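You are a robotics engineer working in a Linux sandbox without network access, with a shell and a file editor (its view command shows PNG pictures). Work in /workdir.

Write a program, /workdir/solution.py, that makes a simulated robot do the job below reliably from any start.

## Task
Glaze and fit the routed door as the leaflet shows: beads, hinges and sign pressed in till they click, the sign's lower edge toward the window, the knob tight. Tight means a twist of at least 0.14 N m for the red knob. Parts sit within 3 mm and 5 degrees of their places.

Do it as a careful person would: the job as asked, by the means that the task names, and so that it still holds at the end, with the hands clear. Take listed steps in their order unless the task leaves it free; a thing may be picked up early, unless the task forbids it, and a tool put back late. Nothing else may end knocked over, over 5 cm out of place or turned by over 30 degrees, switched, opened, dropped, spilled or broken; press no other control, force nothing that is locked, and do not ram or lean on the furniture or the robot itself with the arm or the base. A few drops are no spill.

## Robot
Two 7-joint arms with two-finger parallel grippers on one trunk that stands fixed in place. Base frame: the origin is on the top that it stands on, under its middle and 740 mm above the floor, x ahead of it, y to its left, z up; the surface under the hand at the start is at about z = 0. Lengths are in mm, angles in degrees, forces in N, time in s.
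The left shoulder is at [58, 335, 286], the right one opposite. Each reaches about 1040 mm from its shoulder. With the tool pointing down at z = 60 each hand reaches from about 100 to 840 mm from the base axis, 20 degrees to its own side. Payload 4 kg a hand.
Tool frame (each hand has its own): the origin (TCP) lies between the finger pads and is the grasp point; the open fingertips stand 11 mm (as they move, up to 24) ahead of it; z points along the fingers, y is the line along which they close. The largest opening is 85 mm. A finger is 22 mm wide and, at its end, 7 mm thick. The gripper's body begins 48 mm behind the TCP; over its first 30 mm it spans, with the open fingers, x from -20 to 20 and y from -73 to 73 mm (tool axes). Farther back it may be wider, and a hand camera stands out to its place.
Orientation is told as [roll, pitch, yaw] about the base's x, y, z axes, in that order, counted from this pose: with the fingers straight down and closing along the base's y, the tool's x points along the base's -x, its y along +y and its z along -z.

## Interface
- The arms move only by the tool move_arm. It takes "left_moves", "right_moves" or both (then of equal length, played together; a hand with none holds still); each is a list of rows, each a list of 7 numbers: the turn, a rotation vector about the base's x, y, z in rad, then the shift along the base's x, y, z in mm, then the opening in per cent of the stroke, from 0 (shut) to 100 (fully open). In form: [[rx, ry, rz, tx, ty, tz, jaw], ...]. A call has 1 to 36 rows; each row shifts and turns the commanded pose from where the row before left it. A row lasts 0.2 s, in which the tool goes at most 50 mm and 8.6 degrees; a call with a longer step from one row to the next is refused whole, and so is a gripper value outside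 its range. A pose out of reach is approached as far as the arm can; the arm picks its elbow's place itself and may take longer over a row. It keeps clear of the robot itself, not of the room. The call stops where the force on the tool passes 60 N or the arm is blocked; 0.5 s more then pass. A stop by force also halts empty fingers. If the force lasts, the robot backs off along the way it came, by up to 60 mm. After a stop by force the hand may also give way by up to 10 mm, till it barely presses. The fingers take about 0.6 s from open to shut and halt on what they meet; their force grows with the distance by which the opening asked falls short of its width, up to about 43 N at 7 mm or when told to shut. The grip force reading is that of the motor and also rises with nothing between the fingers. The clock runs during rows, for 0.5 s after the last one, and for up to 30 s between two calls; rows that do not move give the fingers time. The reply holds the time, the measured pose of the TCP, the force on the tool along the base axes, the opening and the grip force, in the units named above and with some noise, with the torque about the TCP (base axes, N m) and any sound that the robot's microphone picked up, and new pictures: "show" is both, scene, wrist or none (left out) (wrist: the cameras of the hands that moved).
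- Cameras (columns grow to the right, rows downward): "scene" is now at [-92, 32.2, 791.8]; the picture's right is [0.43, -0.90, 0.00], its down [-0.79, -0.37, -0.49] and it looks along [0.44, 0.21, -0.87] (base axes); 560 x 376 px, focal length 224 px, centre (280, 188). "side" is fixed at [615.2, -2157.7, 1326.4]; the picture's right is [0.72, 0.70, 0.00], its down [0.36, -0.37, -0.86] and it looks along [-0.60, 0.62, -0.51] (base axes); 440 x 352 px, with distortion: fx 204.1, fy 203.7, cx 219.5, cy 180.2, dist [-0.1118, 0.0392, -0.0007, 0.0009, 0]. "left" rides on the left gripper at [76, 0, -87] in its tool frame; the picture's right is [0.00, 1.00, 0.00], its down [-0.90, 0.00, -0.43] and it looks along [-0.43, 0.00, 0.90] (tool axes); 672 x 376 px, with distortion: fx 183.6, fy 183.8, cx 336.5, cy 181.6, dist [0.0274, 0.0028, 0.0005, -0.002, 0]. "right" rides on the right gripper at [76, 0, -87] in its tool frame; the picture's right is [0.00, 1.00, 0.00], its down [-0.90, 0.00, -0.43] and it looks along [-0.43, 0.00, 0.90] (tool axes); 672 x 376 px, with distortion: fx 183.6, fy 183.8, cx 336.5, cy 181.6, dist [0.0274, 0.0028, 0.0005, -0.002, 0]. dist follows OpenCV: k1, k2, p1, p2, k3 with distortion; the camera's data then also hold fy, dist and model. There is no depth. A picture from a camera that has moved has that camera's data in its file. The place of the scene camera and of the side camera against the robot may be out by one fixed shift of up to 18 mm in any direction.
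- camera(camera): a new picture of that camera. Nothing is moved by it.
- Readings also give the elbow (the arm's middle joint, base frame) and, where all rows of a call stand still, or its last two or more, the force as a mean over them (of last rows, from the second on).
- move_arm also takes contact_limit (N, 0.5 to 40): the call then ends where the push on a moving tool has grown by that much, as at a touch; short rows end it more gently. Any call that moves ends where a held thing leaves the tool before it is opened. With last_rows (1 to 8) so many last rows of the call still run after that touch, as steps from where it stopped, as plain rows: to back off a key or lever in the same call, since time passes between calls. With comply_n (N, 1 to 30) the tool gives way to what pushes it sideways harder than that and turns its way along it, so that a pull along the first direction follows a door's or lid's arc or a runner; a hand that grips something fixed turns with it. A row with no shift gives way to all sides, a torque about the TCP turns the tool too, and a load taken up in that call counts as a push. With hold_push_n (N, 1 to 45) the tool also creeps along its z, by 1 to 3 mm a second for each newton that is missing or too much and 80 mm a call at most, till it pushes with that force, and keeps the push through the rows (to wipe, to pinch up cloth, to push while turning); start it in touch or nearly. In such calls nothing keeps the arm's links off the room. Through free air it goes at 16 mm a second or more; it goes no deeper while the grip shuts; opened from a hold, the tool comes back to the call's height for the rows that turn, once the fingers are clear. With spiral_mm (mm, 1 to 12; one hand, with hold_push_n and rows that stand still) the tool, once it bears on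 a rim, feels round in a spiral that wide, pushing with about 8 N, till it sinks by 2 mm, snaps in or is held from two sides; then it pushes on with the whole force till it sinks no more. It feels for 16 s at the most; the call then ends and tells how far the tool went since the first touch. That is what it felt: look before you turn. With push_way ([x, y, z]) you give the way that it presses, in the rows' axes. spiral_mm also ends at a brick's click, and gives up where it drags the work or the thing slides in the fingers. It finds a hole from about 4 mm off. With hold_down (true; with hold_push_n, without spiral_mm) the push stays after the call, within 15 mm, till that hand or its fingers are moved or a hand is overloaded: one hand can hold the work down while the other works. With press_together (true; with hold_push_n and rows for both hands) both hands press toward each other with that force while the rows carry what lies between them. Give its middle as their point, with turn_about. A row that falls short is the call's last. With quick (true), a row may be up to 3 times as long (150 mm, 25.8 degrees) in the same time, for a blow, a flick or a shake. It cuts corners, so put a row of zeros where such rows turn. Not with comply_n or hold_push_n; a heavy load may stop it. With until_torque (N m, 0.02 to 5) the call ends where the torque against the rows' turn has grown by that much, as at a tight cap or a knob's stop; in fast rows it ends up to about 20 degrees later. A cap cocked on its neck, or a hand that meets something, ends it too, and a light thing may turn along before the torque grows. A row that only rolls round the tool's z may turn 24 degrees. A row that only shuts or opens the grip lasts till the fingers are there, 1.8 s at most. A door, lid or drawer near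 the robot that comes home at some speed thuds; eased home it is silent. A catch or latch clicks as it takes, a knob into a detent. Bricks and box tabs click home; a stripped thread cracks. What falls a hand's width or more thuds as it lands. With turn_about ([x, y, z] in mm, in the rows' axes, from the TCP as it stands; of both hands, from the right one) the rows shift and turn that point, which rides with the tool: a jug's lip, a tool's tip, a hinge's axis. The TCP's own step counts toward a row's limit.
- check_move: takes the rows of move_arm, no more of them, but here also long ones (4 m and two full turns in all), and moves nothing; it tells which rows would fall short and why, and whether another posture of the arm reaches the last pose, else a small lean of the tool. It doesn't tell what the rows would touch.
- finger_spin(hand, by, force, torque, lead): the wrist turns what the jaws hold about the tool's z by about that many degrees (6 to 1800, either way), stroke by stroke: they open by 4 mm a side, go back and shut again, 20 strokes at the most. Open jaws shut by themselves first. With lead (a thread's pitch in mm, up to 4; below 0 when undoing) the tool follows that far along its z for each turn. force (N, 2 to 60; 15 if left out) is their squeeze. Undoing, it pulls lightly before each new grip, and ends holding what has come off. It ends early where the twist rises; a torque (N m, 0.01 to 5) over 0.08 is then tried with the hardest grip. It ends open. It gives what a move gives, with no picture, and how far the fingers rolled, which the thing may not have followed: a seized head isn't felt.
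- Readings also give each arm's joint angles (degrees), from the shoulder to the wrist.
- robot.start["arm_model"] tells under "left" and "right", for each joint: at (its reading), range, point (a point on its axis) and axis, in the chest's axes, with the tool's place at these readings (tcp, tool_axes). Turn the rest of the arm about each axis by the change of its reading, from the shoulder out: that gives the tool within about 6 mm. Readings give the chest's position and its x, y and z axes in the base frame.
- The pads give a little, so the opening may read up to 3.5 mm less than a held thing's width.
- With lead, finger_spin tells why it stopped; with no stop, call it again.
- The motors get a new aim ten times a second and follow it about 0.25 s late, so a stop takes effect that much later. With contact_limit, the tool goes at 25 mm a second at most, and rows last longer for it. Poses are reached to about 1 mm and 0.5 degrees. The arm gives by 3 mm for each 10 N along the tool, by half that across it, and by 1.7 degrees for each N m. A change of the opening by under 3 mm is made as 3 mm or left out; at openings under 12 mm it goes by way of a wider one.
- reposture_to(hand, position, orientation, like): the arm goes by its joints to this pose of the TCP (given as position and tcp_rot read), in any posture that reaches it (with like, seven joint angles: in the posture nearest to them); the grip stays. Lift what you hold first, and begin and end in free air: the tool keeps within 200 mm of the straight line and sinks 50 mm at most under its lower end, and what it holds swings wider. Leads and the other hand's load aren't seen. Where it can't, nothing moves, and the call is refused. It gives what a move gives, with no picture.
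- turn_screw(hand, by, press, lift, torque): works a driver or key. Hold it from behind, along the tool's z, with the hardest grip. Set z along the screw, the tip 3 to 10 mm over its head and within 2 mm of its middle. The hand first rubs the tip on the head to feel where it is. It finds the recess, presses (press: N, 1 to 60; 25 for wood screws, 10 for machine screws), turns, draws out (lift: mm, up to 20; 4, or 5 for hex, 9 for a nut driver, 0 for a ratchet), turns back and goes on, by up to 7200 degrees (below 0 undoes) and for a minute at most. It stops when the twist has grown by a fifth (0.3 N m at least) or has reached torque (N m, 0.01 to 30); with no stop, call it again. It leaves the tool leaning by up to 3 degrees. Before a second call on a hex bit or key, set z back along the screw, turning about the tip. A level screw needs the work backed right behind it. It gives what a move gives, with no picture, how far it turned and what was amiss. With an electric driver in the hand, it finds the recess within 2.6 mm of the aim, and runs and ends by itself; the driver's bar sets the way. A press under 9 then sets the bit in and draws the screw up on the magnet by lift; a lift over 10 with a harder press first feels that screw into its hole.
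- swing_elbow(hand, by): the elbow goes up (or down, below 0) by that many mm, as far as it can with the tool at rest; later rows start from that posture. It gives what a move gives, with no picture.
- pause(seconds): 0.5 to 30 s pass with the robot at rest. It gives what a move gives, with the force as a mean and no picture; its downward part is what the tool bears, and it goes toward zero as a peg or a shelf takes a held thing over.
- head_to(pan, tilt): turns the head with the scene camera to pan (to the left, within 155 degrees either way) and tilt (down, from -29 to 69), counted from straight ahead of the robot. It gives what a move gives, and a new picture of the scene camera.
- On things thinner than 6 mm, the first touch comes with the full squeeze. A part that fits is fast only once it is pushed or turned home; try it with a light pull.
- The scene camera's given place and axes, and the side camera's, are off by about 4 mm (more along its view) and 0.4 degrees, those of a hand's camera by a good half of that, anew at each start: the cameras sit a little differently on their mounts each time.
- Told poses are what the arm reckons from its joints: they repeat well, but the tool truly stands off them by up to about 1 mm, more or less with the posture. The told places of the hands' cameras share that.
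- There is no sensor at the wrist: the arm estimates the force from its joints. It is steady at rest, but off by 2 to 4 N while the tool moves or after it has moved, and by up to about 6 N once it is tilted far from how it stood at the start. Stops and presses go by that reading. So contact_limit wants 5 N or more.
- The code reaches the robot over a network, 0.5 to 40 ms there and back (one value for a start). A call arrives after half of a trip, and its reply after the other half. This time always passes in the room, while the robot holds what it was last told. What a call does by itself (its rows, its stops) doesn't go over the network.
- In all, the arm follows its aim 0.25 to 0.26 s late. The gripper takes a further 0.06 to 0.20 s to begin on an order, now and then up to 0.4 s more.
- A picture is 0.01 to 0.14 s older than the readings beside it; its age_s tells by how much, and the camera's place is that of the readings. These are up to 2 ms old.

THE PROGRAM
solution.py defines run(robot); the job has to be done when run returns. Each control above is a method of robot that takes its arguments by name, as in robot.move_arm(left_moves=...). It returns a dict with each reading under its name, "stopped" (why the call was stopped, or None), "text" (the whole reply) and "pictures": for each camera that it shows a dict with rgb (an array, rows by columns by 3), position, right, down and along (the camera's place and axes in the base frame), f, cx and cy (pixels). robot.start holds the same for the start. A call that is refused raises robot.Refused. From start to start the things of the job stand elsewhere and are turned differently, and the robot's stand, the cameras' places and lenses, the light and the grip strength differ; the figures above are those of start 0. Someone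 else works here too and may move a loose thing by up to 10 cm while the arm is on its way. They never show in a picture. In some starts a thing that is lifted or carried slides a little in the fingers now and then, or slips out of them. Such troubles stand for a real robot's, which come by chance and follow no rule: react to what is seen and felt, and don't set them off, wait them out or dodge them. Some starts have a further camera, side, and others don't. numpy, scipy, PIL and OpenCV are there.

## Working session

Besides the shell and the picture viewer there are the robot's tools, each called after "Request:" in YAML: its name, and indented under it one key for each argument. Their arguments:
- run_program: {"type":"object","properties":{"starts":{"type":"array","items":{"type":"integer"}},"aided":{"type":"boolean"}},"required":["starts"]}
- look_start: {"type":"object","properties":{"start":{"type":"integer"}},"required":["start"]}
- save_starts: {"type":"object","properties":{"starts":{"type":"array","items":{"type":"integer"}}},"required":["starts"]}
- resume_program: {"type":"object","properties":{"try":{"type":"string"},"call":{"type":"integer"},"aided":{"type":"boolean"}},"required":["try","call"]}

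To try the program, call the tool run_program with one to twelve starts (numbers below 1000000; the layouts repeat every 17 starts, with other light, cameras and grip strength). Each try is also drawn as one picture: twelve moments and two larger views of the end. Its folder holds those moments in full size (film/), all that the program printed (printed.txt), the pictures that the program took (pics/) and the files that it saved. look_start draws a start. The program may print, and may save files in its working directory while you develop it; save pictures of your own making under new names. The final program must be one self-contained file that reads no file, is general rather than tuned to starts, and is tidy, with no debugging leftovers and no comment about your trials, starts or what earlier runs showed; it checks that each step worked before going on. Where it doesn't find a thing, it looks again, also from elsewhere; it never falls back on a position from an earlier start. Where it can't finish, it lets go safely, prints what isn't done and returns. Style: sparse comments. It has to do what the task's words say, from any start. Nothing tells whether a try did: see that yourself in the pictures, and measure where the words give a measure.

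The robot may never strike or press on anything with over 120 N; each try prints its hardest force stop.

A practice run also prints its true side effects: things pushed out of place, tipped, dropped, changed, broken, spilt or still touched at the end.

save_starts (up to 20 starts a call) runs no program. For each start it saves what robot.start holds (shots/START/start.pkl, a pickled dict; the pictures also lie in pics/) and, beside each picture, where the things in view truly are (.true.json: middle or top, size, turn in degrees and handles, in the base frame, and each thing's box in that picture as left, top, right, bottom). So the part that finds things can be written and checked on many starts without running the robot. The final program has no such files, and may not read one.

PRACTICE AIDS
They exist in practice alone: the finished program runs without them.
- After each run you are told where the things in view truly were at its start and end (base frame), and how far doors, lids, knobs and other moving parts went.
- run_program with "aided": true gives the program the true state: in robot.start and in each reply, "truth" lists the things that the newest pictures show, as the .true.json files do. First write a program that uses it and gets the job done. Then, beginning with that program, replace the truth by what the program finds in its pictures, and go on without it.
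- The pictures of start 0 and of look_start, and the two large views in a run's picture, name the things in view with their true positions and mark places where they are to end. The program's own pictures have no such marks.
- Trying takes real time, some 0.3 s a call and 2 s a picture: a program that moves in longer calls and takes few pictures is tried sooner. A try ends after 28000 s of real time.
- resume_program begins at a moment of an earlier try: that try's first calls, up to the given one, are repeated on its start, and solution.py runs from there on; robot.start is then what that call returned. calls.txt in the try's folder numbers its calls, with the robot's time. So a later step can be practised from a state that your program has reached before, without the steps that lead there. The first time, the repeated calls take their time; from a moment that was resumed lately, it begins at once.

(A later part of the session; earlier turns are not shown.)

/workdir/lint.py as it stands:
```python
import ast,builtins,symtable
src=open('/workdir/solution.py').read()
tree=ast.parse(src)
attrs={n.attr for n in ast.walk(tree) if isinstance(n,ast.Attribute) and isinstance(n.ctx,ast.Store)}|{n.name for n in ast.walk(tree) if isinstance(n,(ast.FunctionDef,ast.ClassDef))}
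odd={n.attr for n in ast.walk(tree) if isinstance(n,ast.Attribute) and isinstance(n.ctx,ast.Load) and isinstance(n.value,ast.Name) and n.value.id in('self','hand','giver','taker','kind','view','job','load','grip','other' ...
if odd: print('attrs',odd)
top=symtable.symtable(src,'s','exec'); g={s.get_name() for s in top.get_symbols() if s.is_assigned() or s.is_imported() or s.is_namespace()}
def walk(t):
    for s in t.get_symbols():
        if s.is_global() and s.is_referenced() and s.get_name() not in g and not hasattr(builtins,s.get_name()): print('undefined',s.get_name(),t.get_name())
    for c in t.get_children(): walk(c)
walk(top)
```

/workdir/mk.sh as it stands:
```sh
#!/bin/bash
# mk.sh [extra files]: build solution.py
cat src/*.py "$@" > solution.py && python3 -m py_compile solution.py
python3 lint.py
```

```bash
cd /workdir && ./mk.sh dev.py && wc -l src/*.py solution.py
```

```text
   154 src/a_geom.py
   186 src/b_models.py
   368 src/c_vision.py
   289 src/d_motion.py
   114 src/e_room.py
   675 src/f_job.py
  1860 solution.py
  3646 total
```

```bash
cd /workdir && cat src/f_job.py
```

```text
# ---------------------------------------------------------------- the job

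APPROACHES = [(0, 0, -1)] + [(turn('z', way) @ turn('y', tilt))[:3, 2] * -1
                             for tilt in (14, 28) for way in range(0, 360, 45)]
CLOSE_SPOTS = ((-5, -90), (-5, 90), (80, 0))
NUDGES = ((0, 0), (0.9, 0.5), (-0.9, -0.5), (1.8, -0.5), (-1.8, 0.5))
STRIDES = (120, 80, 45, 30)


def clearance(load, twin, grip):
    """The gap between the hand that holds a load and the one that comes to take it."""
    taker = load.pose @ twin @ grip.tool
    return min(shape(load.grip.width + 12).gap(shape(grip.width + 16), taker) for shape in (gripper, fingers))


@functools.lru_cache(None)
def berths(room, hand):
    """Poses at which a hand can wait, each led by its cost."""
    side, options = np.sign(hand.shoulder[1]), []
    for way, twist, (out, z) in itertools.product(range(-75, 80, 15), range(60, 301, 30),
                                                  ((1, 190), (1, 300), (480, 330))):
        place = hand.shoulder + spread(out * turn('z', side * way)[:3, 0] + (0, 0, z + WRIST - hand.shoulder[2]))
        T = tool_pose((*place[:2], z), side * way - twist)
        if (risk := room.risk([(gripper(STROKE), T)])) < np.inf:
            options.append((abs(way - 60) / 8 - z / 100 + out / 60 + risk, T))
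    return options


def crowding(T, other, *busy):
    """The cost of waiting at a pose while the other arm reaches out to a point, or goes from one to the next."""
    arm = np.linspace([other.shoulder, busy[0]], busy[-1], 12).reshape(-1, 1, 3)
    ends = apply(T, [(0, 0, 0), np.multiply(CAMERA, 0.7)])
    return max(0, 320 - np.linalg.norm((arm - ends)[..., :2], axis=-1).min()) / 6


class Job:
    def __init__(self, robot):
        self.hands = left, right = Hand(robot, 'left'), Hand(robot, 'right')
        left.other, right.other = right, left
        self.room, self.views, self.seating_costs = None, [], {}
        self.lead = None    # where the part in work was last known to be
        self.misses = 0     # how often it has lain in its place without catching

    # ------------------------------------------------------------ getting about

    def routes(self, hand, goal, others):
        """Paths over everything to the goal, clear of these solids, the best first; a load goes as low as can be."""
        leans = max(lean(hand.pose), lean(goal)) > 20

        def route(level, bow):
            A, B = hand.above(hand.pose, level), hand.above(goal, level)
            way = hand.swing(A, B) if bow is None else hand.sweep(A, B, -bow * self.room.door[:3, 0])
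            return [A] + [hand.above(T, level) for T in way] + [goal]

        def risk(level, bow):
            path = route(level, bow)
            worst = max(0, 45 - min(map(hand.slack, path))) / 3
            if leans and np.abs(np.diff([hand.posture(T) for T in path], axis=0)).max() > 90:
                worst += 30
            for T in path[1:-1]:
                solids = hand.solids(T)
                worst = max(worst, self.room.risk(solids))
                if worst == np.inf or hand.behind(T) or any(a.gap(b, inv(A) @ B) < 12 for a, A in solids
                                                            for b, B in others if apart(A, B)[0] < 350):
                    return np.inf
            return worst

        levels = (58, 80, 105, 150, 220, 290)[1 if not hand.load else 0 if hand.load.sure else 3:]
        options = [(level / 12 + abs(bow) / 25 + 2 * leans, level, bow)
                   for level in levels for bow in (0, 70, 140, -90)]
        options += [(level / 12 + 3 * (not leans), level, None) for level in levels]
        return (route(level, bow) for _, level, bow in ranked(options, risk))

    def travel(self, hand, goal):
        hand.unwind()
        for path in itertools.islice(self.routes(hand, goal, hand.other.solids(hand.other.pose)), 4):
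            if hand.can_follow(path):
                hand.parked = False
                return hand.journey(path)
        raise NoWay(f'the {hand.side} hand found no way')

    def park(self, hand, busy, suits=None):
        """Take the hand aside, away from the points where the other is to work."""
        options = [(cost + abs(hand.winding(T) - hand.wound()) / 60 + crowding(T, hand.other, *busy), T)
                   for cost, T in berths(self.room, hand)]
        places = (T for _, T in itertools.islice(ranked(options, lambda T: self.room.risk(hand.solids(T))), 30))
        for T in itertools.islice(filter(suits, places) if suits else places, 6):
            if hand.parked and not suits and crowding(T, hand.other, *busy) > crowding(hand.pose, hand.other, *busy) - 5:
                return
            with contextlib.suppress(NoWay):
                self.travel(hand, T)
                hand.parked = True
                return
        raise NoWay(f'the {hand.side} hand found no place to wait')

    def hindrance(self, hand, busy):
        """The cost of a hand's working at a point from which the other can't get well away."""
        return min((crowding(T, hand, busy) for _, T in berths(self.room, hand.other)), default=0)

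    def send(self, hand, goal):
        """Take the hand to the goal, and the other out of its way first."""
        def passable(others):
            return any(self.routes(hand, goal, others))

        other, busy = hand.other, (hand.pose[:3, 3], goal[:3, 3])
        hand.unwind()
        if not passable([]):
            raise NoWay(f'the {hand.side} hand found no way')
        if not other.parked or crowding(other.pose, hand, *busy) > 12:
            try:
                self.park(other, busy)
            except NoWay:
                self.park(hand, [other.pose[:3, 3]])
                self.park(other, busy[1:])
        if not passable(other.solids(other.pose)):
            self.park(other, busy, lambda T: passable(other.solids(T)))
        self.travel(hand, goal)

    # ------------------------------------------------------------ looking

    def look(self, hand):
        view = hand.picture()
        view.hide(gripper(round(hand.other.opening)), hand.other.pose, 3)
        if self.room:
            self.mark(view)
        return view

    def mark(self, view):
        for T in self.room.leaflets:
            view.hide(LEAFLET, T, 4)
        for kind, place in self.room.parts:
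            view.hide(kind.shape, self.room.door @ place, 2)
        brass = view.masks['brass']
        between = cv2.morphologyEx(brass, cv2.MORPH_CLOSE, cv2.getStructuringElement(cv2.MORPH_ELLIPSE, (15, 15))) > 0
        off_door = ~grown(view.drawn(DOOR, self.room.door), 2)
        view.masks['brass'] = filled(brass | (view.masks['gleam'] & (between | off_door)))

    def outlooks(self, point, spots, distance, hands, shun):
        """Hands and poses whose camera stands at these spots over the point, the best first."""
        options, hindrance = [], {hand: self.hindrance(hand, point) for hand in hands}
        for hand, approach, yaw, scale in itertools.product(hands, APPROACHES, range(0, 360, 20), (1, 0.65)):
            base = tool_pose(point, yaw, approach)
            poses = [base @ shift(*(np.array([scale * x, scale * y, -distance]) - CAMERA)) for x, y in spots]
            cost = (lean(base) / 5 + 14 * (1 - scale) + abs(hand.winding(poses[0]) - hand.wound()) / 120
                    + np.linalg.norm((point - hand.shoulder)[:2]) / 120 + hand.parked + sum(map(hand.strain, poses))
                    + np.ptp([hand.winding(T) for T in poses]) / 60 + hindrance[hand]
                    + sum(max(0, 90 - apart(base, T)[1]) / 4 for T in shun))
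            options.append((cost, hand, poses))
        return ranked(options, lambda hand, poses: sum(self.room.risk(hand.solids(T)) for T in poses))

    def inspect(self, point, spots=CLOSE_SPOTS, distance=205, hands=None, shun=()):
        for _, hand, poses in itertools.islice(self.outlooks(point, spots, distance, hands or self.hands, shun), 10):
            try:
                views = []
                for T in poses:
                    self.send(hand, T)
                    views.append(self.look(hand))
                self.views += views
                return views
            except NoWay:
                pass
        raise NoWay('found no place to look from')

    def begin(self):
        """Find the door and the furniture, and fit each hand's camera to the door."""
        door = None
        for yaw in (0, 70, -70, 180):
            for hand in self.hands:
                high = placed(hand.pose, (*hand.pose[:2, 3], 340))
                arm = spread(hand.arm(tool_pose((min(high[0, 3], 300), *high[1:3, 3]), yaw)))
                goal = tool_pose(hand.shoulder + arm - (0, 0, WRIST), yaw)
                if hand.can_follow(path := [high] + hand.sweep(high, goal)):
                    hand.journey(path)
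                self.views.append(self.look(hand))
            if (door := find_door(self.views)) is not None:
                break
        else:
            raise Trouble('the door was not found')
        self.room = Room(door, self.views, [hand.shoulder for hand in self.hands])
        for view in self.views:
            self.mark(view)
        for hand in self.hands[::-1]:
            self.calibrate(hand)
        self.room.relief = Relief(self.room.chart, self.views, self.views, self.room.known())

    def calibrate(self, hand):
        views = []
        for spots in (((20, -100), (20, 100)), ((-10, 40),), ((40, -40),), ((20, -100), (20, 100))):
            views += self.inspect(apply(self.room.door, (0, 0, FACE)), spots, 185, [hand], [v.tool for v in views[1:]])
            if len(views) >= 4:
                door, misfit = fitted(door_edges, self.room.door, views, firmness((5, 5, 0.05), (0.01, 0.01, 3)),
                                      (8, 4, 2, 1.5, 1.5), calibrate=hand)
                if misfit < 0.5:
                    self.room.door = door
                    return
        raise Trouble(f'the {hand.side} camera could not be fitted to the door')

    def forget(self, kind, T):
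        """Blank a place in the pictures so far: what they show there is no longer true."""
        for view in self.views:
            view.hide(kind.shape, T, 5)

    def locate(self, kind):
        """Find a loose part; gives its pose and the close views of it."""
        lead, self.lead = self.lead, None
        for again in (False, True) * (lead is not None):
            if found := self.examine(kind, np.r_[lead[:2, 3], 12], [lead], [self.views[-1].tool] * again):
                return found
        chart = Chart(self.room.door, *WORK_AREA, 3.5)
        sweeps = [(x, y) for y in (0, -330, 380) for x in (-180, 120)]
        for sweep in range(2 * len(sweeps)):
            spots = chart.matches(self.views, kind.colour, (9, 22, 34), kind.pattern, kind.yaws, 0.3, 30)
            spots.sort(key=lambda spot: apart(spot[1], self.room.door)[0] / 4000 - spot[0])
            spots = [T for score, T in spots[:2] if score > 0.55 - 0.04 * sweep]
            for spot in spots:
                if found := self.examine(kind, spot[:3, 3]):
                    return found
                for view in self.views:
                    view.masks[kind.colour][grown(view.drawn(kind.shape, spot), 3)] = 0
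            if not spots or sweep % 2:
                self.views = self.views[-8:]
                with contextlib.suppress(NoWay):
                    self.inspect(apply(self.room.door, (*sweeps[sweep % len(sweeps)], 0)), ((30, 0),), 380)
        raise Trouble(f'no {kind.name} was found')

    def examine(self, kind, point, expected=(), shun=()):
        """Look closely at a place; gives the part that lies there and the views of it, or None."""
        try:
            views = self.inspect(point, shun=shun)
            part = recognised(kind, views, point, expected)
            if part is not None and np.linalg.norm((part[:3, 3] - point)[:2]) > 45:
                views = self.inspect(point := apply(part, kind.middle))
                part = recognised(kind, views, point, [part])
        except NoWay:
            return None
        return None if part is None else (part, views)

    def recheck(self, hand):
        """Look at the load, which may have slid in the fingers; gives the view without it."""
        view = self.look(hand)
        kind, grip, pose, _ = hand.load
        held = view.tool @ pose
        seen = refitted(kind, held, [view], firmness((0.02, 0.02, 4), 0.02, inv(pose)), (8, 5, 3, 2, 1.5))
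        before, after = likeness(kind, held, [view]), likeness(kind, seen, [view])
        trace('in hand', view.no, (inv(view.tool) @ seen)[:3, 3] - pose[:3, 3], 'like', before, after)
        if kind not in BEADS and after > before + 0.03 and apart(held, seen)[0] < 9:
            held = seen
        hand.load = Load(kind, grip, inv(view.tool) @ held)
        if likeness(kind, held, [view]) < (0.72 if kind in BEADS else 0.5):
            hand.load = hand.load._replace(sure=False)
            raise Trouble(f'the {kind.name} has shifted in the fingers')
        if kind is SIGN:
            trace('legibility', legibility(held, [view]), legibility(held @ turn('z', 180), [view]))
        if kind is SIGN and legibility(held @ turn('z', 180), [view]) > max(0, legibility(held, [view])) + 0.15:
            hand.load = Load(kind, grip, hand.load.pose @ turn('z', 180))
            raise Trouble('the sign was the wrong way round')
        view.hide(kind.shape, held, 3)
        return view

    def refit_door(self, view):
        door, misfit = fitted(door_edges, self.room.door, [view], firmness((2, 2, 0.3), (0.03, 0.03, 1)), (3, 2, 1.5))
        trace('door', offset_deg(inv(self.room.door) @ door)[[0, 1, 5]], misfit)
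        if misfit < 0.5:
            self.room.door = shift(*door[:2, 3]) @ turn('z', heading(door[:2, 0]))

    # ------------------------------------------------------------ planning

    def cost(self, hand, T, opening, relief=None):
        """What speaks against the hand's closing or opening at this pose, and coming to it from above."""
        cost = hand.strain(T) + (hand.strain(backed(T, 45)) + hand.strain(raised(T, 60))) / 2
        if cost < np.inf:
            cost += self.room.squeeze(opening, T)
        if cost < np.inf:
            cost += self.room.risk([(gripper(opening), S) for S in (T, raised(backed(T, 45), 35))], relief)
        return cost

    def seatings(self, hand, load, target):
        """Ways for the hand to bring its load straight to the target."""
        options = []
        for twin in load.kind.twins * load.grip.fits:
            T = self.room.door @ target @ inv(load.pose @ twin)
            if lean(T) < 32:
                options.append((0, T, functools.partial(self.seat, hand, twin, target)))
        return ((cost, act) for cost, _, act in ranked(options, lambda T, _: self.cost(hand, T, load.grip.width + 8)))

    def meetings(self, giver, held, taker, taken):
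        """Poses of a part in the air at which both hands can hold it, given their tools' poses in its frame."""
< truncated lines 288-382 >
...d)], firmness((2, 2, 0.2), (0.2, 0.2, 2), inv(part)))
                return hand
        self.drag(kind, part, relief, target)
        raise Trouble(f'the {kind.name} could not be reached')

    def drag(self, kind, part, relief, target):
        """Slide a part that can't be gripped where it lies to a better place, under the fingertips."""
        def prospect(move):
            way = [shift(*move * t) @ part for t in (0.5, 1)]
            if min(kind.body.gap(DOOR, inv(T) @ self.room.door) for T in way) < 2:
                return np.inf
            return (self.room.risk([(kind.body, T) for T in way], relief)
                    + least(self.picks(kind, way[-1], relief, target)))

        moves = [(far / 10, far * turn('z', way)[:3, 0]) for way in range(0, 360, 45) for far in (35, 70)]
        top = shift(*kind.summit(part))
        tips = [(abs(pitch) / 7 + hand.parked, hand,
                 top @ turn('z', yaw) @ turn('y', pitch) @ shift(-PAD * np.sign(pitch), 0, tip_reach(0)) @ DOWN)
                for hand in self.hands for yaw in range(0, 360, 15) for pitch in (0, -12, 12, -24, 24)]
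        for _, move in itertools.islice(ranked(moves, prospect), 3):
            options = ranked(tips, lambda hand, T: sum(self.cost(hand, S, 0, relief) for S in (T, shift(*move) @ T)))
            for cost, hand, T in itertools.islice(options, 4):
                trace('drag', hand.side, move, cost, lean(T), yaw_of(T))
                with contextlib.suppress(NoWay):
                    hand.open_to(0)
                    self.send(hand, backed(T, 45))
                    self.forget(kind, part)
                    self.lead = shift(*move) @ part
                    if hand.feel(raised(T, 8), raised(T, -6)) and abs((hand.pose - T)[2, 3]) < 3:
                        hand.feel(raised(hand.aim, -1.5), force=15)
                        hand.feel(shift(*move) @ hand.aim, force=15)
                    return hand.back_off()

    def grasp(self, hand, kind, part, grip, views, tie):
        """From just before the part: look, go in gently and shut the fingers."""
        seen = refitted(kind, part, views, tie)
        trace('pregrasp', views[-1].no, offset_deg(inv(part @ grip.tool) @ seen @ grip.tool), 'like', likeness(kind, part, views), likeness(kind, seen, views))
        if likeness(kind, part, views) < 0.5 or likeness(kind, seen, views) < 0.68:
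            raise Trouble(f'the {kind.name} has moved')
        goal = seen @ grip.tool
        hand.follow([backed(goal, 32)])
        hand.feel(goal)
        off = (inv(hand.pose) @ goal)[:3, 3]
        if np.linalg.norm(off) > 2.5:
            trace('met', off)
            hand.snags.append(goal)
            hand.back_off()
            raise Trouble(f'a finger met something beside the {kind.name}')
        opening = hand.opening
        hand.open_to(0)
        trace('shut', hand.opening, 'off', off)
        if not -4.5 < hand.opening - grip.width < 2.5:
            hand.open_to(max(hand.opening + 6, opening))
            hand.back_off()
            raise Trouble(f'the grip on the {kind.name} failed')
        hand.load = Load(kind, grip, shift(off[0], 0, off[2]) @ inv(grip.tool))

    def hand_over(self, giver, X, twin, grip):
        taker, kind = giver.other, giver.load.kind
        trace('handover', X[:3, 3], 'offset', grip.offset, 'pitch', lean(grip.tool))
        self.send(giver, X @ inv(giver.load.pose))
        taker.prepare(grip.width + 16)
        self.travel(taker, backed(X @ twin @ grip.tool, 60) @ shift(x=-45))
        views = [self.look(taker), self.look(giver)]
        tie = firmness((3, 0.5, 4), (0.2, 5, 0.3), inv(giver.load.pose))
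        pads = shift(z=tip_reach(giver.load.grip.width) - 4)
        swings = [giver.pose @ pads @ turn('y', swing) @ inv(pads) @ giver.load.pose for swing in range(-72, 73, 8)]
        swings = sorted(swings, key=lambda T: -likeness(kind, T, views))[:3]
        part = max((refitted(kind, T, views, tie, (8, 5, 3, 2)) for T in swings), key=lambda T: likeness(kind, T, views))
        trace('swung', views[0].no, offset_deg(inv(giver.pose @ pads) @ part @ inv(giver.load.pose) @ pads), 'like', [round(likeness(kind, part, [v]), 2) for v in views])
        giver.load = giver.load._replace(pose=inv(giver.pose) @ part, sure=likeness(kind, part, views) > 0.7)
        if not giver.load.sure or clearance(giver.load, twin, grip) < 3 or taker.strain(part @ twin @ grip.tool) > 20:
            raise Trouble(f'the {kind.name} has swung in the fingers')
        taker.follow([backed(part @ twin @ grip.tool, 45)])
        try:
            self.grasp(taker, kind, part @ twin, grip, [views[0], self.look(taker)],
                       firmness((2, 0.5, 2), (0.2, 2, 0.3), inv(part @ twin) @ giver.pose))
        except Trouble:
            giver.load = giver.load and giver.load._replace(sure=False)
            taker.back_off(30)
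            raise
        giver.release(12)
        giver.back_off(60)

    def set_down(self, hand, T):
        trace('set down')
        self.send(hand, raised(T, 20 if hand.load.sure else 90))
        hand.feel(raised(T, -8))
        self.lead = hand.pose @ hand.load.pose
        hand.release(10)
        hand.back_off()

    def seat(self, hand, twin, target):
        """Put the load into its place and make it fast."""
        kind = hand.load.kind
        lift = kind.rim + 9 - kind.foot(target)

        def holding(offset):
            return self.room.door @ target @ offset @ inv(hand.load.pose @ twin)

        self.send(hand, holding(shift(z=lift)))
        self.lead, hand.clicked = self.room.door @ target, False
        try:
            if not (self.lead_in if kind in BEADS else self.drop_in)(hand, holding, lift):
                hand.load = hand.load._replace(sure=False)
                raise Trouble(f'the {kind.name} did not go in')
            trace('  end', offset_deg(inv(self.room.door @ target) @ hand.pose @ hand.load.pose @ twin))
            hand.release()
        except Slipped:
            if not hand.clicked:
                raise
        hand.back_off()
        return hand.clicked or self.secure(kind, target)

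    def drop_in(self, hand, holding, lift):
        """Let the load straight down, and feel round for its place where it catches on the rim."""
        kind = hand.load.kind

        def height():
            trace('  at', offset_deg(inv(holding(LEVEL)) @ hand.pose), hand.stopped[:40])
            return (hand.pose - holding(LEVEL))[2, 3]

        def driven(slack, *forces):
            return hand.clicked or height() < kind.proud + slack and (not kind.snaps or hand.press(*forces))

        for n, (x, y) in enumerate(NUDGES):
            self.refit_door(self.recheck(hand))
            slack = 3.5 + n * kind.snaps
            hand.feel(holding(shift(x, y, lift)), holding(shift(x, y, -9)))
            if driven(slack, 28):
                return True
            hand.grope()
            if driven(slack, 28, 40) or height() < 1:
                return True
            hand.follow([holding(shift(x, y, lift))])
        return False

    def lead_in(self, hand, holding, lift):
        """Set one end of a bead in and against its wall, lay it level, slide it to the side and press."""
        self.refit_door(self.recheck(hand))
        kind, home = hand.load.kind, holding(LEVEL)
        half, dip = kind.shape.corners[:, 0].max(), 5.5 if kind is LONG_BEAD else 8.5
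        along, inward = ((holding(shift(*way)) - home)[:3, 3] for way in np.eye(3)[:2])
        low = lift - 9 - dip

        def slanted(end, z):
            heel = shift(end * half, 0, dip - 8.5)
            slant = turn('y', end * np.degrees((dip + 10) / 2 / half))
            return holding(shift(-5 * end, 2.5, z) @ heel @ slant @ inv(heel))

        end = min((1, -1), key=lambda end: 3 * slanted(end, 0)[2, 3] + min(hand.strain(slanted(end, lift)), 99))
        hand.follow([slanted(end, lift)])
        hand.feel(slanted(end, low))
        trace('  in', end, offset_deg(inv(slanted(end, low)) @ hand.pose), hand.stopped[:40])
        if not hand.feel(shift(*17 * end * along) @ hand.aim, step=1.5, force=8):
            return False
        x = (hand.pose - slanted(end, 0))[:3, 3] @ along - 5 * end
        trace('  wall', x, hand.stopped[:40])
        hand.follow([holding(shift(x + 0.4 * end, 2.5, low))])
        hand.feel(raised(hand.aim, -lift), step=1.5)
        trace('  down', (hand.pose - home)[:3, 3] @ np.c_[along, inward, (0, 0, 1)], hand.stopped[:40])
        for force in (28, 38):
            if not hand.clicked:
                hand.follow([raised(hand.aim, 1.2)])
                hand.feel(shift(*-7 * inward) @ hand.aim, step=1.0, force=force / 2.5)
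                trace('  side', (hand.pose - home)[:3, 3] @ np.c_[along, inward, (0, 0, 1)], hand.stopped[:40])
                hand.press(force)
        return True

    def secure(self, kind, target):
        """Drive home a part that lies in its place, and feel whether it is down."""
        place = self.room.door @ target
        if kind is KNOB:
            self.tighten(place)
        options = [(grip.cost + 3 * hand.parked + abs(hand.winding(T) - hand.wound()) / 100, hand, T)
                   for hand, twin, grip in itertools.product(self.hands, kind.twins, kind.touches)
                   if lean(T := place @ twin @ grip.tool) < 30]
        for _, hand, T in itertools.islice(ranked(options, lambda hand, T: self.cost(hand, T, 0)), 6):
            with contextlib.suppress(NoWay):
                self.send(hand, raised(T, 45))
                hand.open_to(0)
                hand.clicked = False
                hand.follow([raised(T, 20)])
                hand.feel(raised(T, -8))
                trace('touch', hand.pose[2, 3] - T[2, 3])
                if kind.snaps and hand.stopped and hand.pose[2, 3] - T[2, 3] < kind.proud + 1:
                    hand.press(30, 40)
                height = hand.pose[2, 3] - T[2, 3]
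                trace('secure', kind.name, height, hand.clicked)
                hand.back_off()
                return hand.clicked if kind.snaps else abs(height) < 2
        raise Trouble(f'the fitted {kind.name} could not be reached')

    def tighten(self, place):
        """Screw the knob on, stroke by stroke, till it twice withstands the twist."""
        grip, options = KNOB.grips[0], []
        opening = grip.width + 12
        for hand, yaw, stride in itertools.product(self.hands, range(0, 360, 10), STRIDES[min(self.misses, 3):]):
            stroke = [raised(place, 1) @ turn('z', yaw - roll) @ grip.tool
                      for roll in (0, -20, stride / 3, stride * 2 / 3, stride + 20)]
            if hand.winding(stroke[1]) < hand.winding(stroke[-1]):
                options.append((1200 / stride + 3 * hand.parked + abs(hand.winding(stroke[0]) - hand.wound()) / 100,
                                hand, stride, stroke))
        strokes = ranked(options, lambda hand, _, stroke: sum(self.cost(hand, T, opening) for T in stroke))
        for _, hand, stride, (start, *_) in itertools.islice(strokes, 6):
            hand.prepare(opening)
            with contextlib.suppress(NoWay):
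                self.send(hand, backed(start, 30))
                break
        else:
            raise Trouble('the knob could not be reached on its stud')
        stops, amiss = 0, hand.feel(start) and apart(hand.pose, start)[0] > 3
        for _ in range(3600 // stride):
            if stops == 2 or amiss:
                break
            hand.finger_spin(stride)
            trace('spin', stride, hand.stopped, offset_deg(inv(start) @ hand.pose), hand.joints[6])
            stops = stops + 1 if 'torque asked' in hand.stopped else 0
            amiss = hand.stopped and not stops
            hand.follow(hand.sweep(hand.pose, start))
        hand.back_off()
        if stops < 2:
            raise Trouble('the knob could not be tightened')

    def take_a_way(self, ways):
        for _, act in itertools.islice(ways, 10):
            with contextlib.suppress(NoWay):
                return act()
        raise NoWay('found no way on with the part in hand')

    def advance(self, kind, target):
        """Take the next step with a part; True when it is fitted."""
        for hand in self.hands:
            if hand.load:
                return self.take_a_way(self.ways_on(hand, hand.load, target))
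        part, views = self.locate(kind)
        trace('found', kind.name, part[:3, 3], offset_deg(part)[3:], 'like', likeness(kind, part, views), [v.no for v in views], grain(part, views) if kind in BEADS else '')
        if in_place := kind.lies_at(part, place := self.room.door @ target):
            self.lead, self.misses = part, self.misses + 1
            if (done := self.secure(kind, target)) or kind is KNOB:
                return done
            if kind in BEADS:       # it catches only the right way up, and its grain may mislead
                upright = part[2, 2] > 0 and self.misses % 2
                part = place @ shift(y=(inv(place) @ part)[1, 3]) @ ROLLS[0 if upright else 3]
        hand = self.fetch(kind, part, views, target)
        if in_place and kind.snaps and hand.feel(raised(hand.aim, 8), step=1.0):
            hand.release()
            hand.back_off()
            return True
        self.lead = None
        return False

    def fit(self, kind, target):
        self.lead, self.seating_costs, self.misses, troubles = None, {}, 0, 0
        for _ in range(30):
            try:
                if self.advance(kind, target):
                    return self.room.parts.append((kind, target))
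            except Trouble as trouble:
                trace('TROUBLE', trouble)
                if isinstance(trouble, Slipped):
                    self.lead = trouble.place
                if (troubles := troubles + 1) > 11:
                    raise
        raise Trouble(f'the {kind.name} would not stay in its place')

    def finish(self):
        """Lay down whatever is still held, and take the hands away."""
        for hand in self.hands:
            with contextlib.suppress(Trouble):
                if hand.load:
                    self.take_a_way(self.set_downs(hand, hand.load))
            with contextlib.suppress(Trouble):
                if hand.load:
                    hand.feel(placed(hand.pose, (*hand.pose[:2, 3], 0)))
                    hand.release()
                    hand.back_off()
        for hand in self.hands * bool(self.room):
            with contextlib.suppress(Trouble):
                self.park(hand, [self.room.door[:3, 3]])


def run(robot):
    job = Job(robot)
    todo = [(kind, target) for kind, targets in STEPS for target in targets]
    try:
        job.begin()
        while todo:
            job.fit(*todo[0])
            del todo[0]
    except (Trouble, robot.Refused) as trouble:
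        print(f'Stopped: {trouble}. Not done: {", ".join(kind.name for kind, _ in todo)}.')
    with contextlib.suppress(robot.Refused):
        job.finish()
```

```bash
cd /workdir && sed -n 286,384p src/f_job.py
```

```text
    def meetings(self, giver, held, taker, taken):
        """Poses of a part in the air at which both hands can hold it, given their tools' poses in its frame."""
        down, across = unit(held[:3, 2] + taken[:3, 2]), unit(held[:3, 2] - taken[:3, 2])
        frame = np.eye(4)
        frame[:3, :3] = [across, np.cross(-down, across), -down]
        facing = heading(taker.shoulder - giver.shoulder)
        options = []
        for x, y, yaw in itertools.product((300, 230, 370), (0, -70, 70, 140), (0, -25, 25, -50, 50)):
            X = shift(x, y, 95) @ turn('z', facing + yaw) @ frame
            options.append((giver.strain(X @ held) + taker.strain(X @ taken) + taker.strain(backed(X @ taken, 60))
                            + abs(yaw) / 25 + abs(y) / 70 + abs(x - 300) / 70, X))
        return ranked(options, lambda X: self.room.risk([(gripper(30), X @ T) for T in (held, taken, backed(taken, 60))]))

    def handovers(self, giver, load, target):
        """Ways to pass the load to the other hand, in a grip that serves better."""
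        taker, kind, held = giver.other, load.kind, inv(load.pose)
        options = []
        for twin, grip in itertools.product(kind.twins * (kind in (*BEADS, SIGN)), kind.grips):
            taken = twin @ grip.tool
            if (abs(held[0, 3] - taken[0, 3]) > 30 and 25 < angle(held[:3, 2], taken[:3, 2]) < 115
                    and (grip.fits or lean(held) - lean(grip.tool) > 45)):
                options.append((12 + grip.cost + 40 * (not grip.fits), twin, grip))

        def extra(twin, grip):
            if (gap := clearance(load, twin, grip)) < 6:
                return np.inf
            if (key := (taker, id(grip))) not in self.seating_costs:
                self.seating_costs[key] = least(self.seatings(taker, Load(kind, grip, inv(grip.tool)), target))
            return max(0, 14 - gap) / 2 + min(self.seating_costs[key], 30)

        passes = list(itertools.islice(ranked(options, extra), 4))
        meetings = [(cost + more, X, twin, grip) for cost, twin, grip in passes
                    for more, X in itertools.islice(self.meetings(giver, held, taker, twin @ grip.tool), 2)]
        for cost, *how in sorted(meetings, key=lambda meeting: meeting[0]):
            yield cost, functools.partial(self.hand_over, giver, *how)

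    def set_downs(self, hand, load):
        """Ways to lay the load on the door's bare end, as upright as can be."""
        kind, options = load.kind, []
        y, room = (-72, 60) if kind is PANE else (-123, 28)
        for (cost, rest), twin, x, yaw in itertools.product(kind.drops, kind.twins, (0, -30), FULL_TURN):
            spot = kind.resting(shift(x, y) @ turn('z', yaw) @ rest @ shift(*-kind.middle), FACE)
            corners = apply(spot, kind.body.corners)
            T = self.room.door @ spot @ inv(load.pose @ twin)
            if np.abs(corners[:, 1] - y).max() < room and corners[:, 0].min() > -100 and lean(T) < 50:
                rolls_off = yaw % 180 and min(kind.tilt(rest, other) for other in kind.rests) > 5
                options.append((40 + cost + 8 * rolls_off + (lean(T) / 15) ** 2, T))
        for cost, T in ranked(options, lambda T: self.cost(hand, raised(T, 1), load.grip.width + 10)):
            yield cost, functools.partial(self.set_down, hand, T)

    def ways_on(self, hand, load, target):
        if load.sure:
            yield from self.seatings(hand, load, target)
            yield from self.handovers(hand, load, target)
        yield from self.set_downs(hand, load)

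    def picks(self, kind, part, relief, target):
        """Hands, grips and openings to take the part with, judged also by what has to follow."""
        options, onward = [], {}

        def entry(hand, part, grip):
            """The cost of going in with the fingers well open or, in a narrow place, only just; and that opening."""
            return min((cost + self.cost(hand, part @ grip.tool, opening, relief), opening)
                       for cost, opening in ((0, grip.width + 14), (5, grip.width + 7)))

        def extra(hand, part, grip, opening):
            if (key := (hand, id(grip))) not in onward:
                onward[key] = least(self.ways_on(hand, Load(kind, grip, inv(grip.tool)), target))
            return onward[key] - 12 * (not grip.fits)

        for hand in self.hands:
            grips, base = [], hand.parked + self.hindrance(hand, part[:3, 3])
            for twin, grip in itertools.product(kind.twins, kind.grips):
                if lean(T := part @ twin @ grip.tool) < 50:
                    grips.append((base + grip.cost + 12 * (not grip.fits) + (lean(T) / 18) ** 2
                                  + abs(hand.winding(T) - hand.wound()) / 200, hand, part @ twin, grip))
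            best = itertools.islice(ranked(grips, lambda *how: entry(*how)[0]), 20)
            options += [(cost, *how, entry(*how)[1]) for cost, *how in best]
        return ranked(options, extra)

    # ------------------------------------------------------------ handling

    def fetch(self, kind, part, views, target):
        relief = Relief(Chart(shift(*part[:2, 3]), (-180, 180), (-180, 180), 2.5), views, self.views,
                        self.room.known() + [(kind.body, part)])
        tried = []
        for cost, hand, part, grip, opening in self.picks(kind, part, relief, target):
            tried.append(hand)
            if tried.count(hand) > 4:
                continue
            trace('pick', hand.side, 'cost', cost, 'lean', lean(part @ grip.tool), 'offset', grip.offset, 'fits', grip.fits, opening)
            hand.prepare(opening)
            with contextlib.suppress(NoWay):
                self.send(hand, backed(part @ grip.tool, 45))
                self.forget(kind, part)
                self.lead = part
                self.grasp(hand, kind, part, grip, [self.look(hand)], firmness((2, 2, 0.2), (0.2, 0.2, 2), inv(part)))
                return hand
        self.drag(kind, part, relief, target)
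```

```bash
cd /workdir && cat src/d_motion.py
```

```text
# ---------------------------------------------------------------- moving

class Trouble(Exception):
    """A step did not go as planned."""


class NoWay(Trouble):
    """A move was found impossible before it began."""


class Slipped(Trouble):
    """A held part is gone."""

    def __init__(self, hand):
        super().__init__(f'the {hand.load.kind.name} slipped out of the {hand.side} hand')
        self.place = hand.pose @ hand.load.pose


def tool_pose(position, yaw, approach=(0, 0, -1)):
    return shift(*position) @ leaning(-np.asarray(approach, float)) @ turn('z', yaw) @ DOWN


def yaw_of(T):
    return heading((inv(leaning(-T[:3, 2])) @ T @ DOWN)[:2, 0])


def raised(T, height):
    return shift(z=height) @ T


def backed(T, distance):
    return T @ shift(z=-distance)


def lean(T):
    return angle(T[:3, 2], (0, 0, -1))


def spread(arm, slack=60.0, length=280.0):
    """The way from shoulder to wrist, lengthened level till the arm isn't cramped."""
    radius = np.sqrt(max(length ** 2 - arm[2] ** 2, (FOREARM + slack) ** 2 - (UPPER_ARM - arm[2]) ** 2, 130 ** 2))
    return np.r_[arm[:2] * max(1, radius / max(np.hypot(*arm[:2]), 1)), arm[2]]


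Load = collections.namedtuple('Load', 'kind grip pose sure', defaults=(True,))


class Hand:
    def __init__(self, robot, side):
        self.robot, self.side, self.other = robot, side, None
        start = robot.start
        point = np.array(start['arm_model'][side]['point'][:2], float)
        self.shoulder = np.r_[point[0, :2], point[1, 2]] + start['chest position']
        self.mount, self.gains = np.eye(4), None
        self.jaw, self.load, self.stopped = 100.0, None, ''
        self.clicked = self.parked = False
        self.snags = []
        self.read(start)
        self.aim = self.pose

    def read(self, reply):
        def reading(name):
            return np.array(reply[f'{self.side}_{name}'], float)
        self.pose = shift(*reading('position'))
        self.pose[:3, :3] = Rotation.from_euler('xyz', reading('tcp_rot'), degrees=True).as_matrix() @ DOWN[:3, :3]
        self.opening, self.joints, self.elbow = float(reading('grip_width')), reading('joint angles'), reading('elbow')

    def note(self, reply, rows=None):
        self.read(reply)
        self.other.read(reply)
        self.stopped = reply.get('stopped') or ''
        self.clicked |= any(sound in str(reply.get('heard')) for sound in ('snap', 'click'))
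        self.track(rows)
        for hand in (self, self.other):
            if hand.load and (hand.opening < hand.load.grip.width - 6 or hand is self and 'left the' in self.stopped):
                slip, hand.load = Slipped(hand), None
                raise slip
        return reply

    def track(self, rows):
        """Keep up with the commanded pose, round which the measured one scatters."""
        if rows is None:
            self.aim = self.pose
        elif (steps := np.array(rows)[:, :6]).any():
            for step in steps:
                self.aim = placed(spin(step[:3]) @ self.aim, self.aim[:3, 3] + step[3:])
            if self.stopped:
                way = unit(steps[-1, 3:])
                self.aim = shift(*way * (way @ (self.pose - self.aim)[:3, 3])) @ self.aim
            off, twist = apart(self.aim, self.pose)
            self.aim = nudged(self.aim, (0.3 if off < 2 and twist < 1 else 1) * offset_of(inv(self.aim) @ self.pose))

    def call(self, rows, **options):
        reply = self.robot.move_arm(**{f'{self.side}_moves': rows}, **options)
        return self.note(reply, None if 'hold_push_n' in options else rows)

    def rows(self, poses, mm=45.0, degrees=8.0):
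        rows = []
        for A, B in zip([self.aim] + poses, poses):
            step = np.r_[rotvec(B @ inv(A)), B[:3, 3] - A[:3, 3]]
            n = int(max(np.linalg.norm(step[3:]) / mm, np.degrees(np.linalg.norm(step[:3])) / degrees)) + 1
            rows += [[*map(float, step / n), self.jaw]] * n
        return rows

    def still(self, count):
        return [[0.0] * 6 + [self.jaw]] * count

    def swivel(self):
        """How far the elbow has swung aside from its highest place."""
        along, out = unit(self.arm(self.pose)), self.elbow - self.shoulder
        aside = unit(np.cross(along, (0, 0, 1)))
        return abs(heading((out @ np.cross(aside, along), out @ aside)))

    def go_on(self, goal):
        if self.stopped:
            self.snags.append(goal)
            raise Trouble(f'the {self.side} hand was stopped: {self.stopped}')

    def follow(self, poses):
        for _ in range(2):
            rows = self.rows(poses) + self.still(1)
            for i in range(0, len(rows), 36):
                self.call(rows[i:i + 36])
                self.go_on(poses[-1])
            off, twist = apart(self.pose, poses[-1])
            if off < 4 and twist < 2:
                return
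            if off > 15 or twist > 6:
                break
            poses = poses[-1:]
        self.snags.append(poses[-1])
        raise Trouble(f'the {self.side} hand fell short by {off:.0f} mm and {twist:.0f} degrees')

    def hop(self, T):
        """Go by the joints, into the arm's usual posture."""
        orientation = Rotation.from_matrix((T @ DOWN)[:3, :3]).as_euler('xyz', degrees=True)
        try:
            self.note(self.robot.reposture_to(hand=self.side, position=T[:3, 3].tolist(),
                                              orientation=orientation.tolist(), like=self.posture(T).tolist()))
        except self.robot.Refused:
            trace('   hop refused', self.side, T[:3, 3], self.joints.round(), self.posture(T).round())
            raise NoWay(f'the {self.side} arm found no way') from None
        self.go_on(T)
        self.aim = T

    def journey(self, poses):
        """Go a long way through free air; by rows alone the elbow would sag and a leaning wrist flip over."""
        if max(map(lean, poses)) > 20 or np.abs(self.joints - self.posture(self.pose)).max() > 120:
            self.follow(poses[:1])
            for T in poses[-2:0:-4][::-1]:
                self.hop(T)
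            return self.follow(poses[-1:])
        for stretch in np.array_split(poses, len(poses) // 9 + 1):
            self.follow(list(stretch))
            if self.swivel() > 15:
                trace('   swivel', self.side, self.swivel(), self.joints.round())
                self.note(self.robot.swing_elbow(hand=self.side, by=300), self.still(1))

    def feel(self, *poses, step=3.0, force=6):
        """Go gently through the poses; tells whether something was touched."""
        rows = self.rows(list(poses), step, 1.0)
        for i in range(0, len(rows), 36):
            self.call(rows[i:i + 36], contact_limit=force)
            if self.stopped:
                return True
        return False

    def press(self, *forces):
        """Push down, ever harder; tells whether something clicked."""
        for force in forces:
            if not self.clicked:
                self.call(self.rows([raised(self.aim, -force)], 1.5), contact_limit=force)
        return self.clicked

    def grope(self):
        """Feel round for the hole under the load."""
        self.call(self.still(3), hold_push_n=10, spiral_mm=3, push_way=[0, 0, -1])

    def finger_spin(self, degrees):
        self.note(self.robot.finger_spin(hand=self.side, by=degrees, force=15, torque=0.22, lead=PITCH))

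    def prepare(self, opening):
        """Set the opening for the moves to come."""
        self.jaw = float(np.clip(100 * opening / STROKE, 0, 100))

    def open_to(self, opening):
        self.prepare(opening)
        self.call(self.still(3))

    def release(self, margin=8):
        width, self.load = self.load.grip.width, None
        self.open_to(width + margin)

    def back_off(self, distance=45):
        self.follow([backed(self.aim, distance)])

    def solids(self, T):
        held = [(self.load.kind.body, T @ self.load.pose)] if self.load else []
        return [(gripper(self.load.grip.width if self.load else round(self.jaw * STROKE / 100)), T)] + held

    def above(self, T, level):
        """The pose, raised till nothing of the hand or its load is under the level."""
        return raised(T, max(0, level - min(apply(S, shape.corners)[:, 2].min() for shape, S in self.solids(T))))

    def picture(self):
        reply = self.call(self.still(1), show='wrist')
        return View(self, reply['pictures'][self.side], self.pose, self.opening)

    def arm(self, T):
        """From the shoulder to the wrist."""
        return T[:3, 3] - WRIST * T[:3, 2] - self.shoulder

    def slack(self, T):
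        """How far the wrist is from where the upper arm would have to lean backward."""
        return np.linalg.norm(self.arm(T) - (0, 0, UPPER_ARM)) - FOREARM

    def behind(self, T):
        return abs(heading(self.arm(T))) > 135

    def posture(self, T):
        """The joint angles that reach a pose with the elbow at its highest."""
        arm, side = self.arm(T), np.sign(self.shoulder[1])
        bend = np.arccos(np.clip((arm @ arm - UPPER_ARM ** 2 - FOREARM ** 2) / (2 * UPPER_ARM * FOREARM), -1, 1))
        pitch = angle(unit(arm), (0, 0, 1)) - heading((UPPER_ARM + FOREARM * np.cos(bend), FOREARM * np.sin(bend)))
        wrist = (turn('z', heading(arm)) @ turn('y', pitch + np.degrees(bend))).T @ T
        return np.array([-side * heading(arm), pitch, 0, np.degrees(bend), side * heading(wrist[:2, 2]),
                         angle(wrist[:3, 2], (0, 0, 1)), side * heading((wrist[2, 0], -wrist[2, 1]))])

    def winding(self, T):
        """The wrist's turn against the arm's plane; its stops lie near 0 and 360."""
        return (heading(self.arm(T)) - yaw_of(T)) % 360

    def strain(self, T):
        """Zero for an easy pose, inf for one out of reach."""
        arm = self.arm(T)
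        length, slack, twist = np.linalg.norm(arm), self.slack(T), abs(self.winding(T) - 180)
        if not 252 < length < 724 or twist > 168 or slack < 15 or np.hypot(*arm[:2]) < 130 or self.behind(T):
            return np.inf
        roll, bend, turned = np.abs(self.posture(T)[4:])
        if roll > 160 or bend > 112 or turned > 168:
            return np.inf
        excess = np.array([(290 - length) / 25, (length - 670) / 35, (60 - slack) / 20, (max(twist, turned) - 125) / 25,
                           (18 - bend) / 8, (5 - bend * np.cos(np.radians(roll))) / 8])
        return (excess.clip(0) ** 2).sum() + sum(
            15 * np.exp(-(np.linalg.norm((snag - T)[:3, 3]) / 45) ** 2) * (snag[:3, 1] @ T[:3, 1]) ** 4
            for snag in self.snags)

    def swing(self, A, B):
        """Poses from A to B along which every joint turns evenly."""
        first, last, side = self.posture(A), self.posture(B), np.sign(self.shoulder[1])
        return [shift(*self.shoulder) @ turn('z', -side * q[0]) @ turn('y', q[1]) @ shift(z=UPPER_ARM)
                @ turn('y', q[3]) @ shift(z=FOREARM) @ turn('z', side * q[4]) @ turn('y', q[5])
                @ turn('z', side * q[6] + 180) @ shift(z=WRIST)
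                for q in np.linspace(first, last, int(np.abs((last - first) / (5, 5, 5, 6, 10, 8, 12)).max()) + 2)[1:]]

    def sweep(self, A, B, bow=(0, 0, 0)):
        """Poses from A to B, bowed aside, that keep clear of the shoulder and of the wrist's stops."""
        winding = self.wound()
        n = int(max(np.linalg.norm(B[:3, 3] - A[:3, 3]) / 42, abs(self.winding(B) - winding) / 7,
                    apart(A, B)[1] / 7)) + 1
        slack = min(60, self.slack(A), self.slack(B))
        length = min(280, np.linalg.norm(self.arm(A)), np.linalg.norm(self.arm(B)))
        poses = []
        for t in np.arange(1, n) / n:
            approach = unit(A[:3, 2] * (1 - t) + B[:3, 2] * t)
            arm = spread(self.arm(A) * (1 - t) + self.arm(B) * t + np.sin(np.pi * t) * np.asarray(bow), slack, length)
            yaw = heading(arm) - winding * (1 - t) - self.winding(B) * t
            poses.append(tool_pose(self.shoulder + arm + WRIST * approach, yaw, approach))
        return poses + [B]

    def wound(self):
        """The present winding, which may lie a little past 0 or 360."""
        by_joint = 180 + np.sign(self.shoulder[1]) * (self.joints[6] + self.joints[4] * np.cos(np.radians(self.joints[5])))
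        return by_joint + (self.winding(self.pose) - by_joint + 180) % 360 - 180

    def unwind(self):
        if excess := self.wound() - np.clip(self.wound(), 10, 350):
            self.follow([self.aim @ turn('z', -excess - 10 * np.sign(excess))])

    def can_follow(self, poses):
        poses = poses[:-1][::len(poses) // 34 + 1] + poses[-1:]
        try:
            reply = self.robot.check_move(**{f'{self.side}_moves': self.rows(poses, 4000, 360)})
        except self.robot.Refused:
            return False
        self.checked = reply['text']
        return 'every row is in reach' in reply['text'] or 'at its end' in reply['text'] and max(map(lean, poses + [self.pose])) > 20
```

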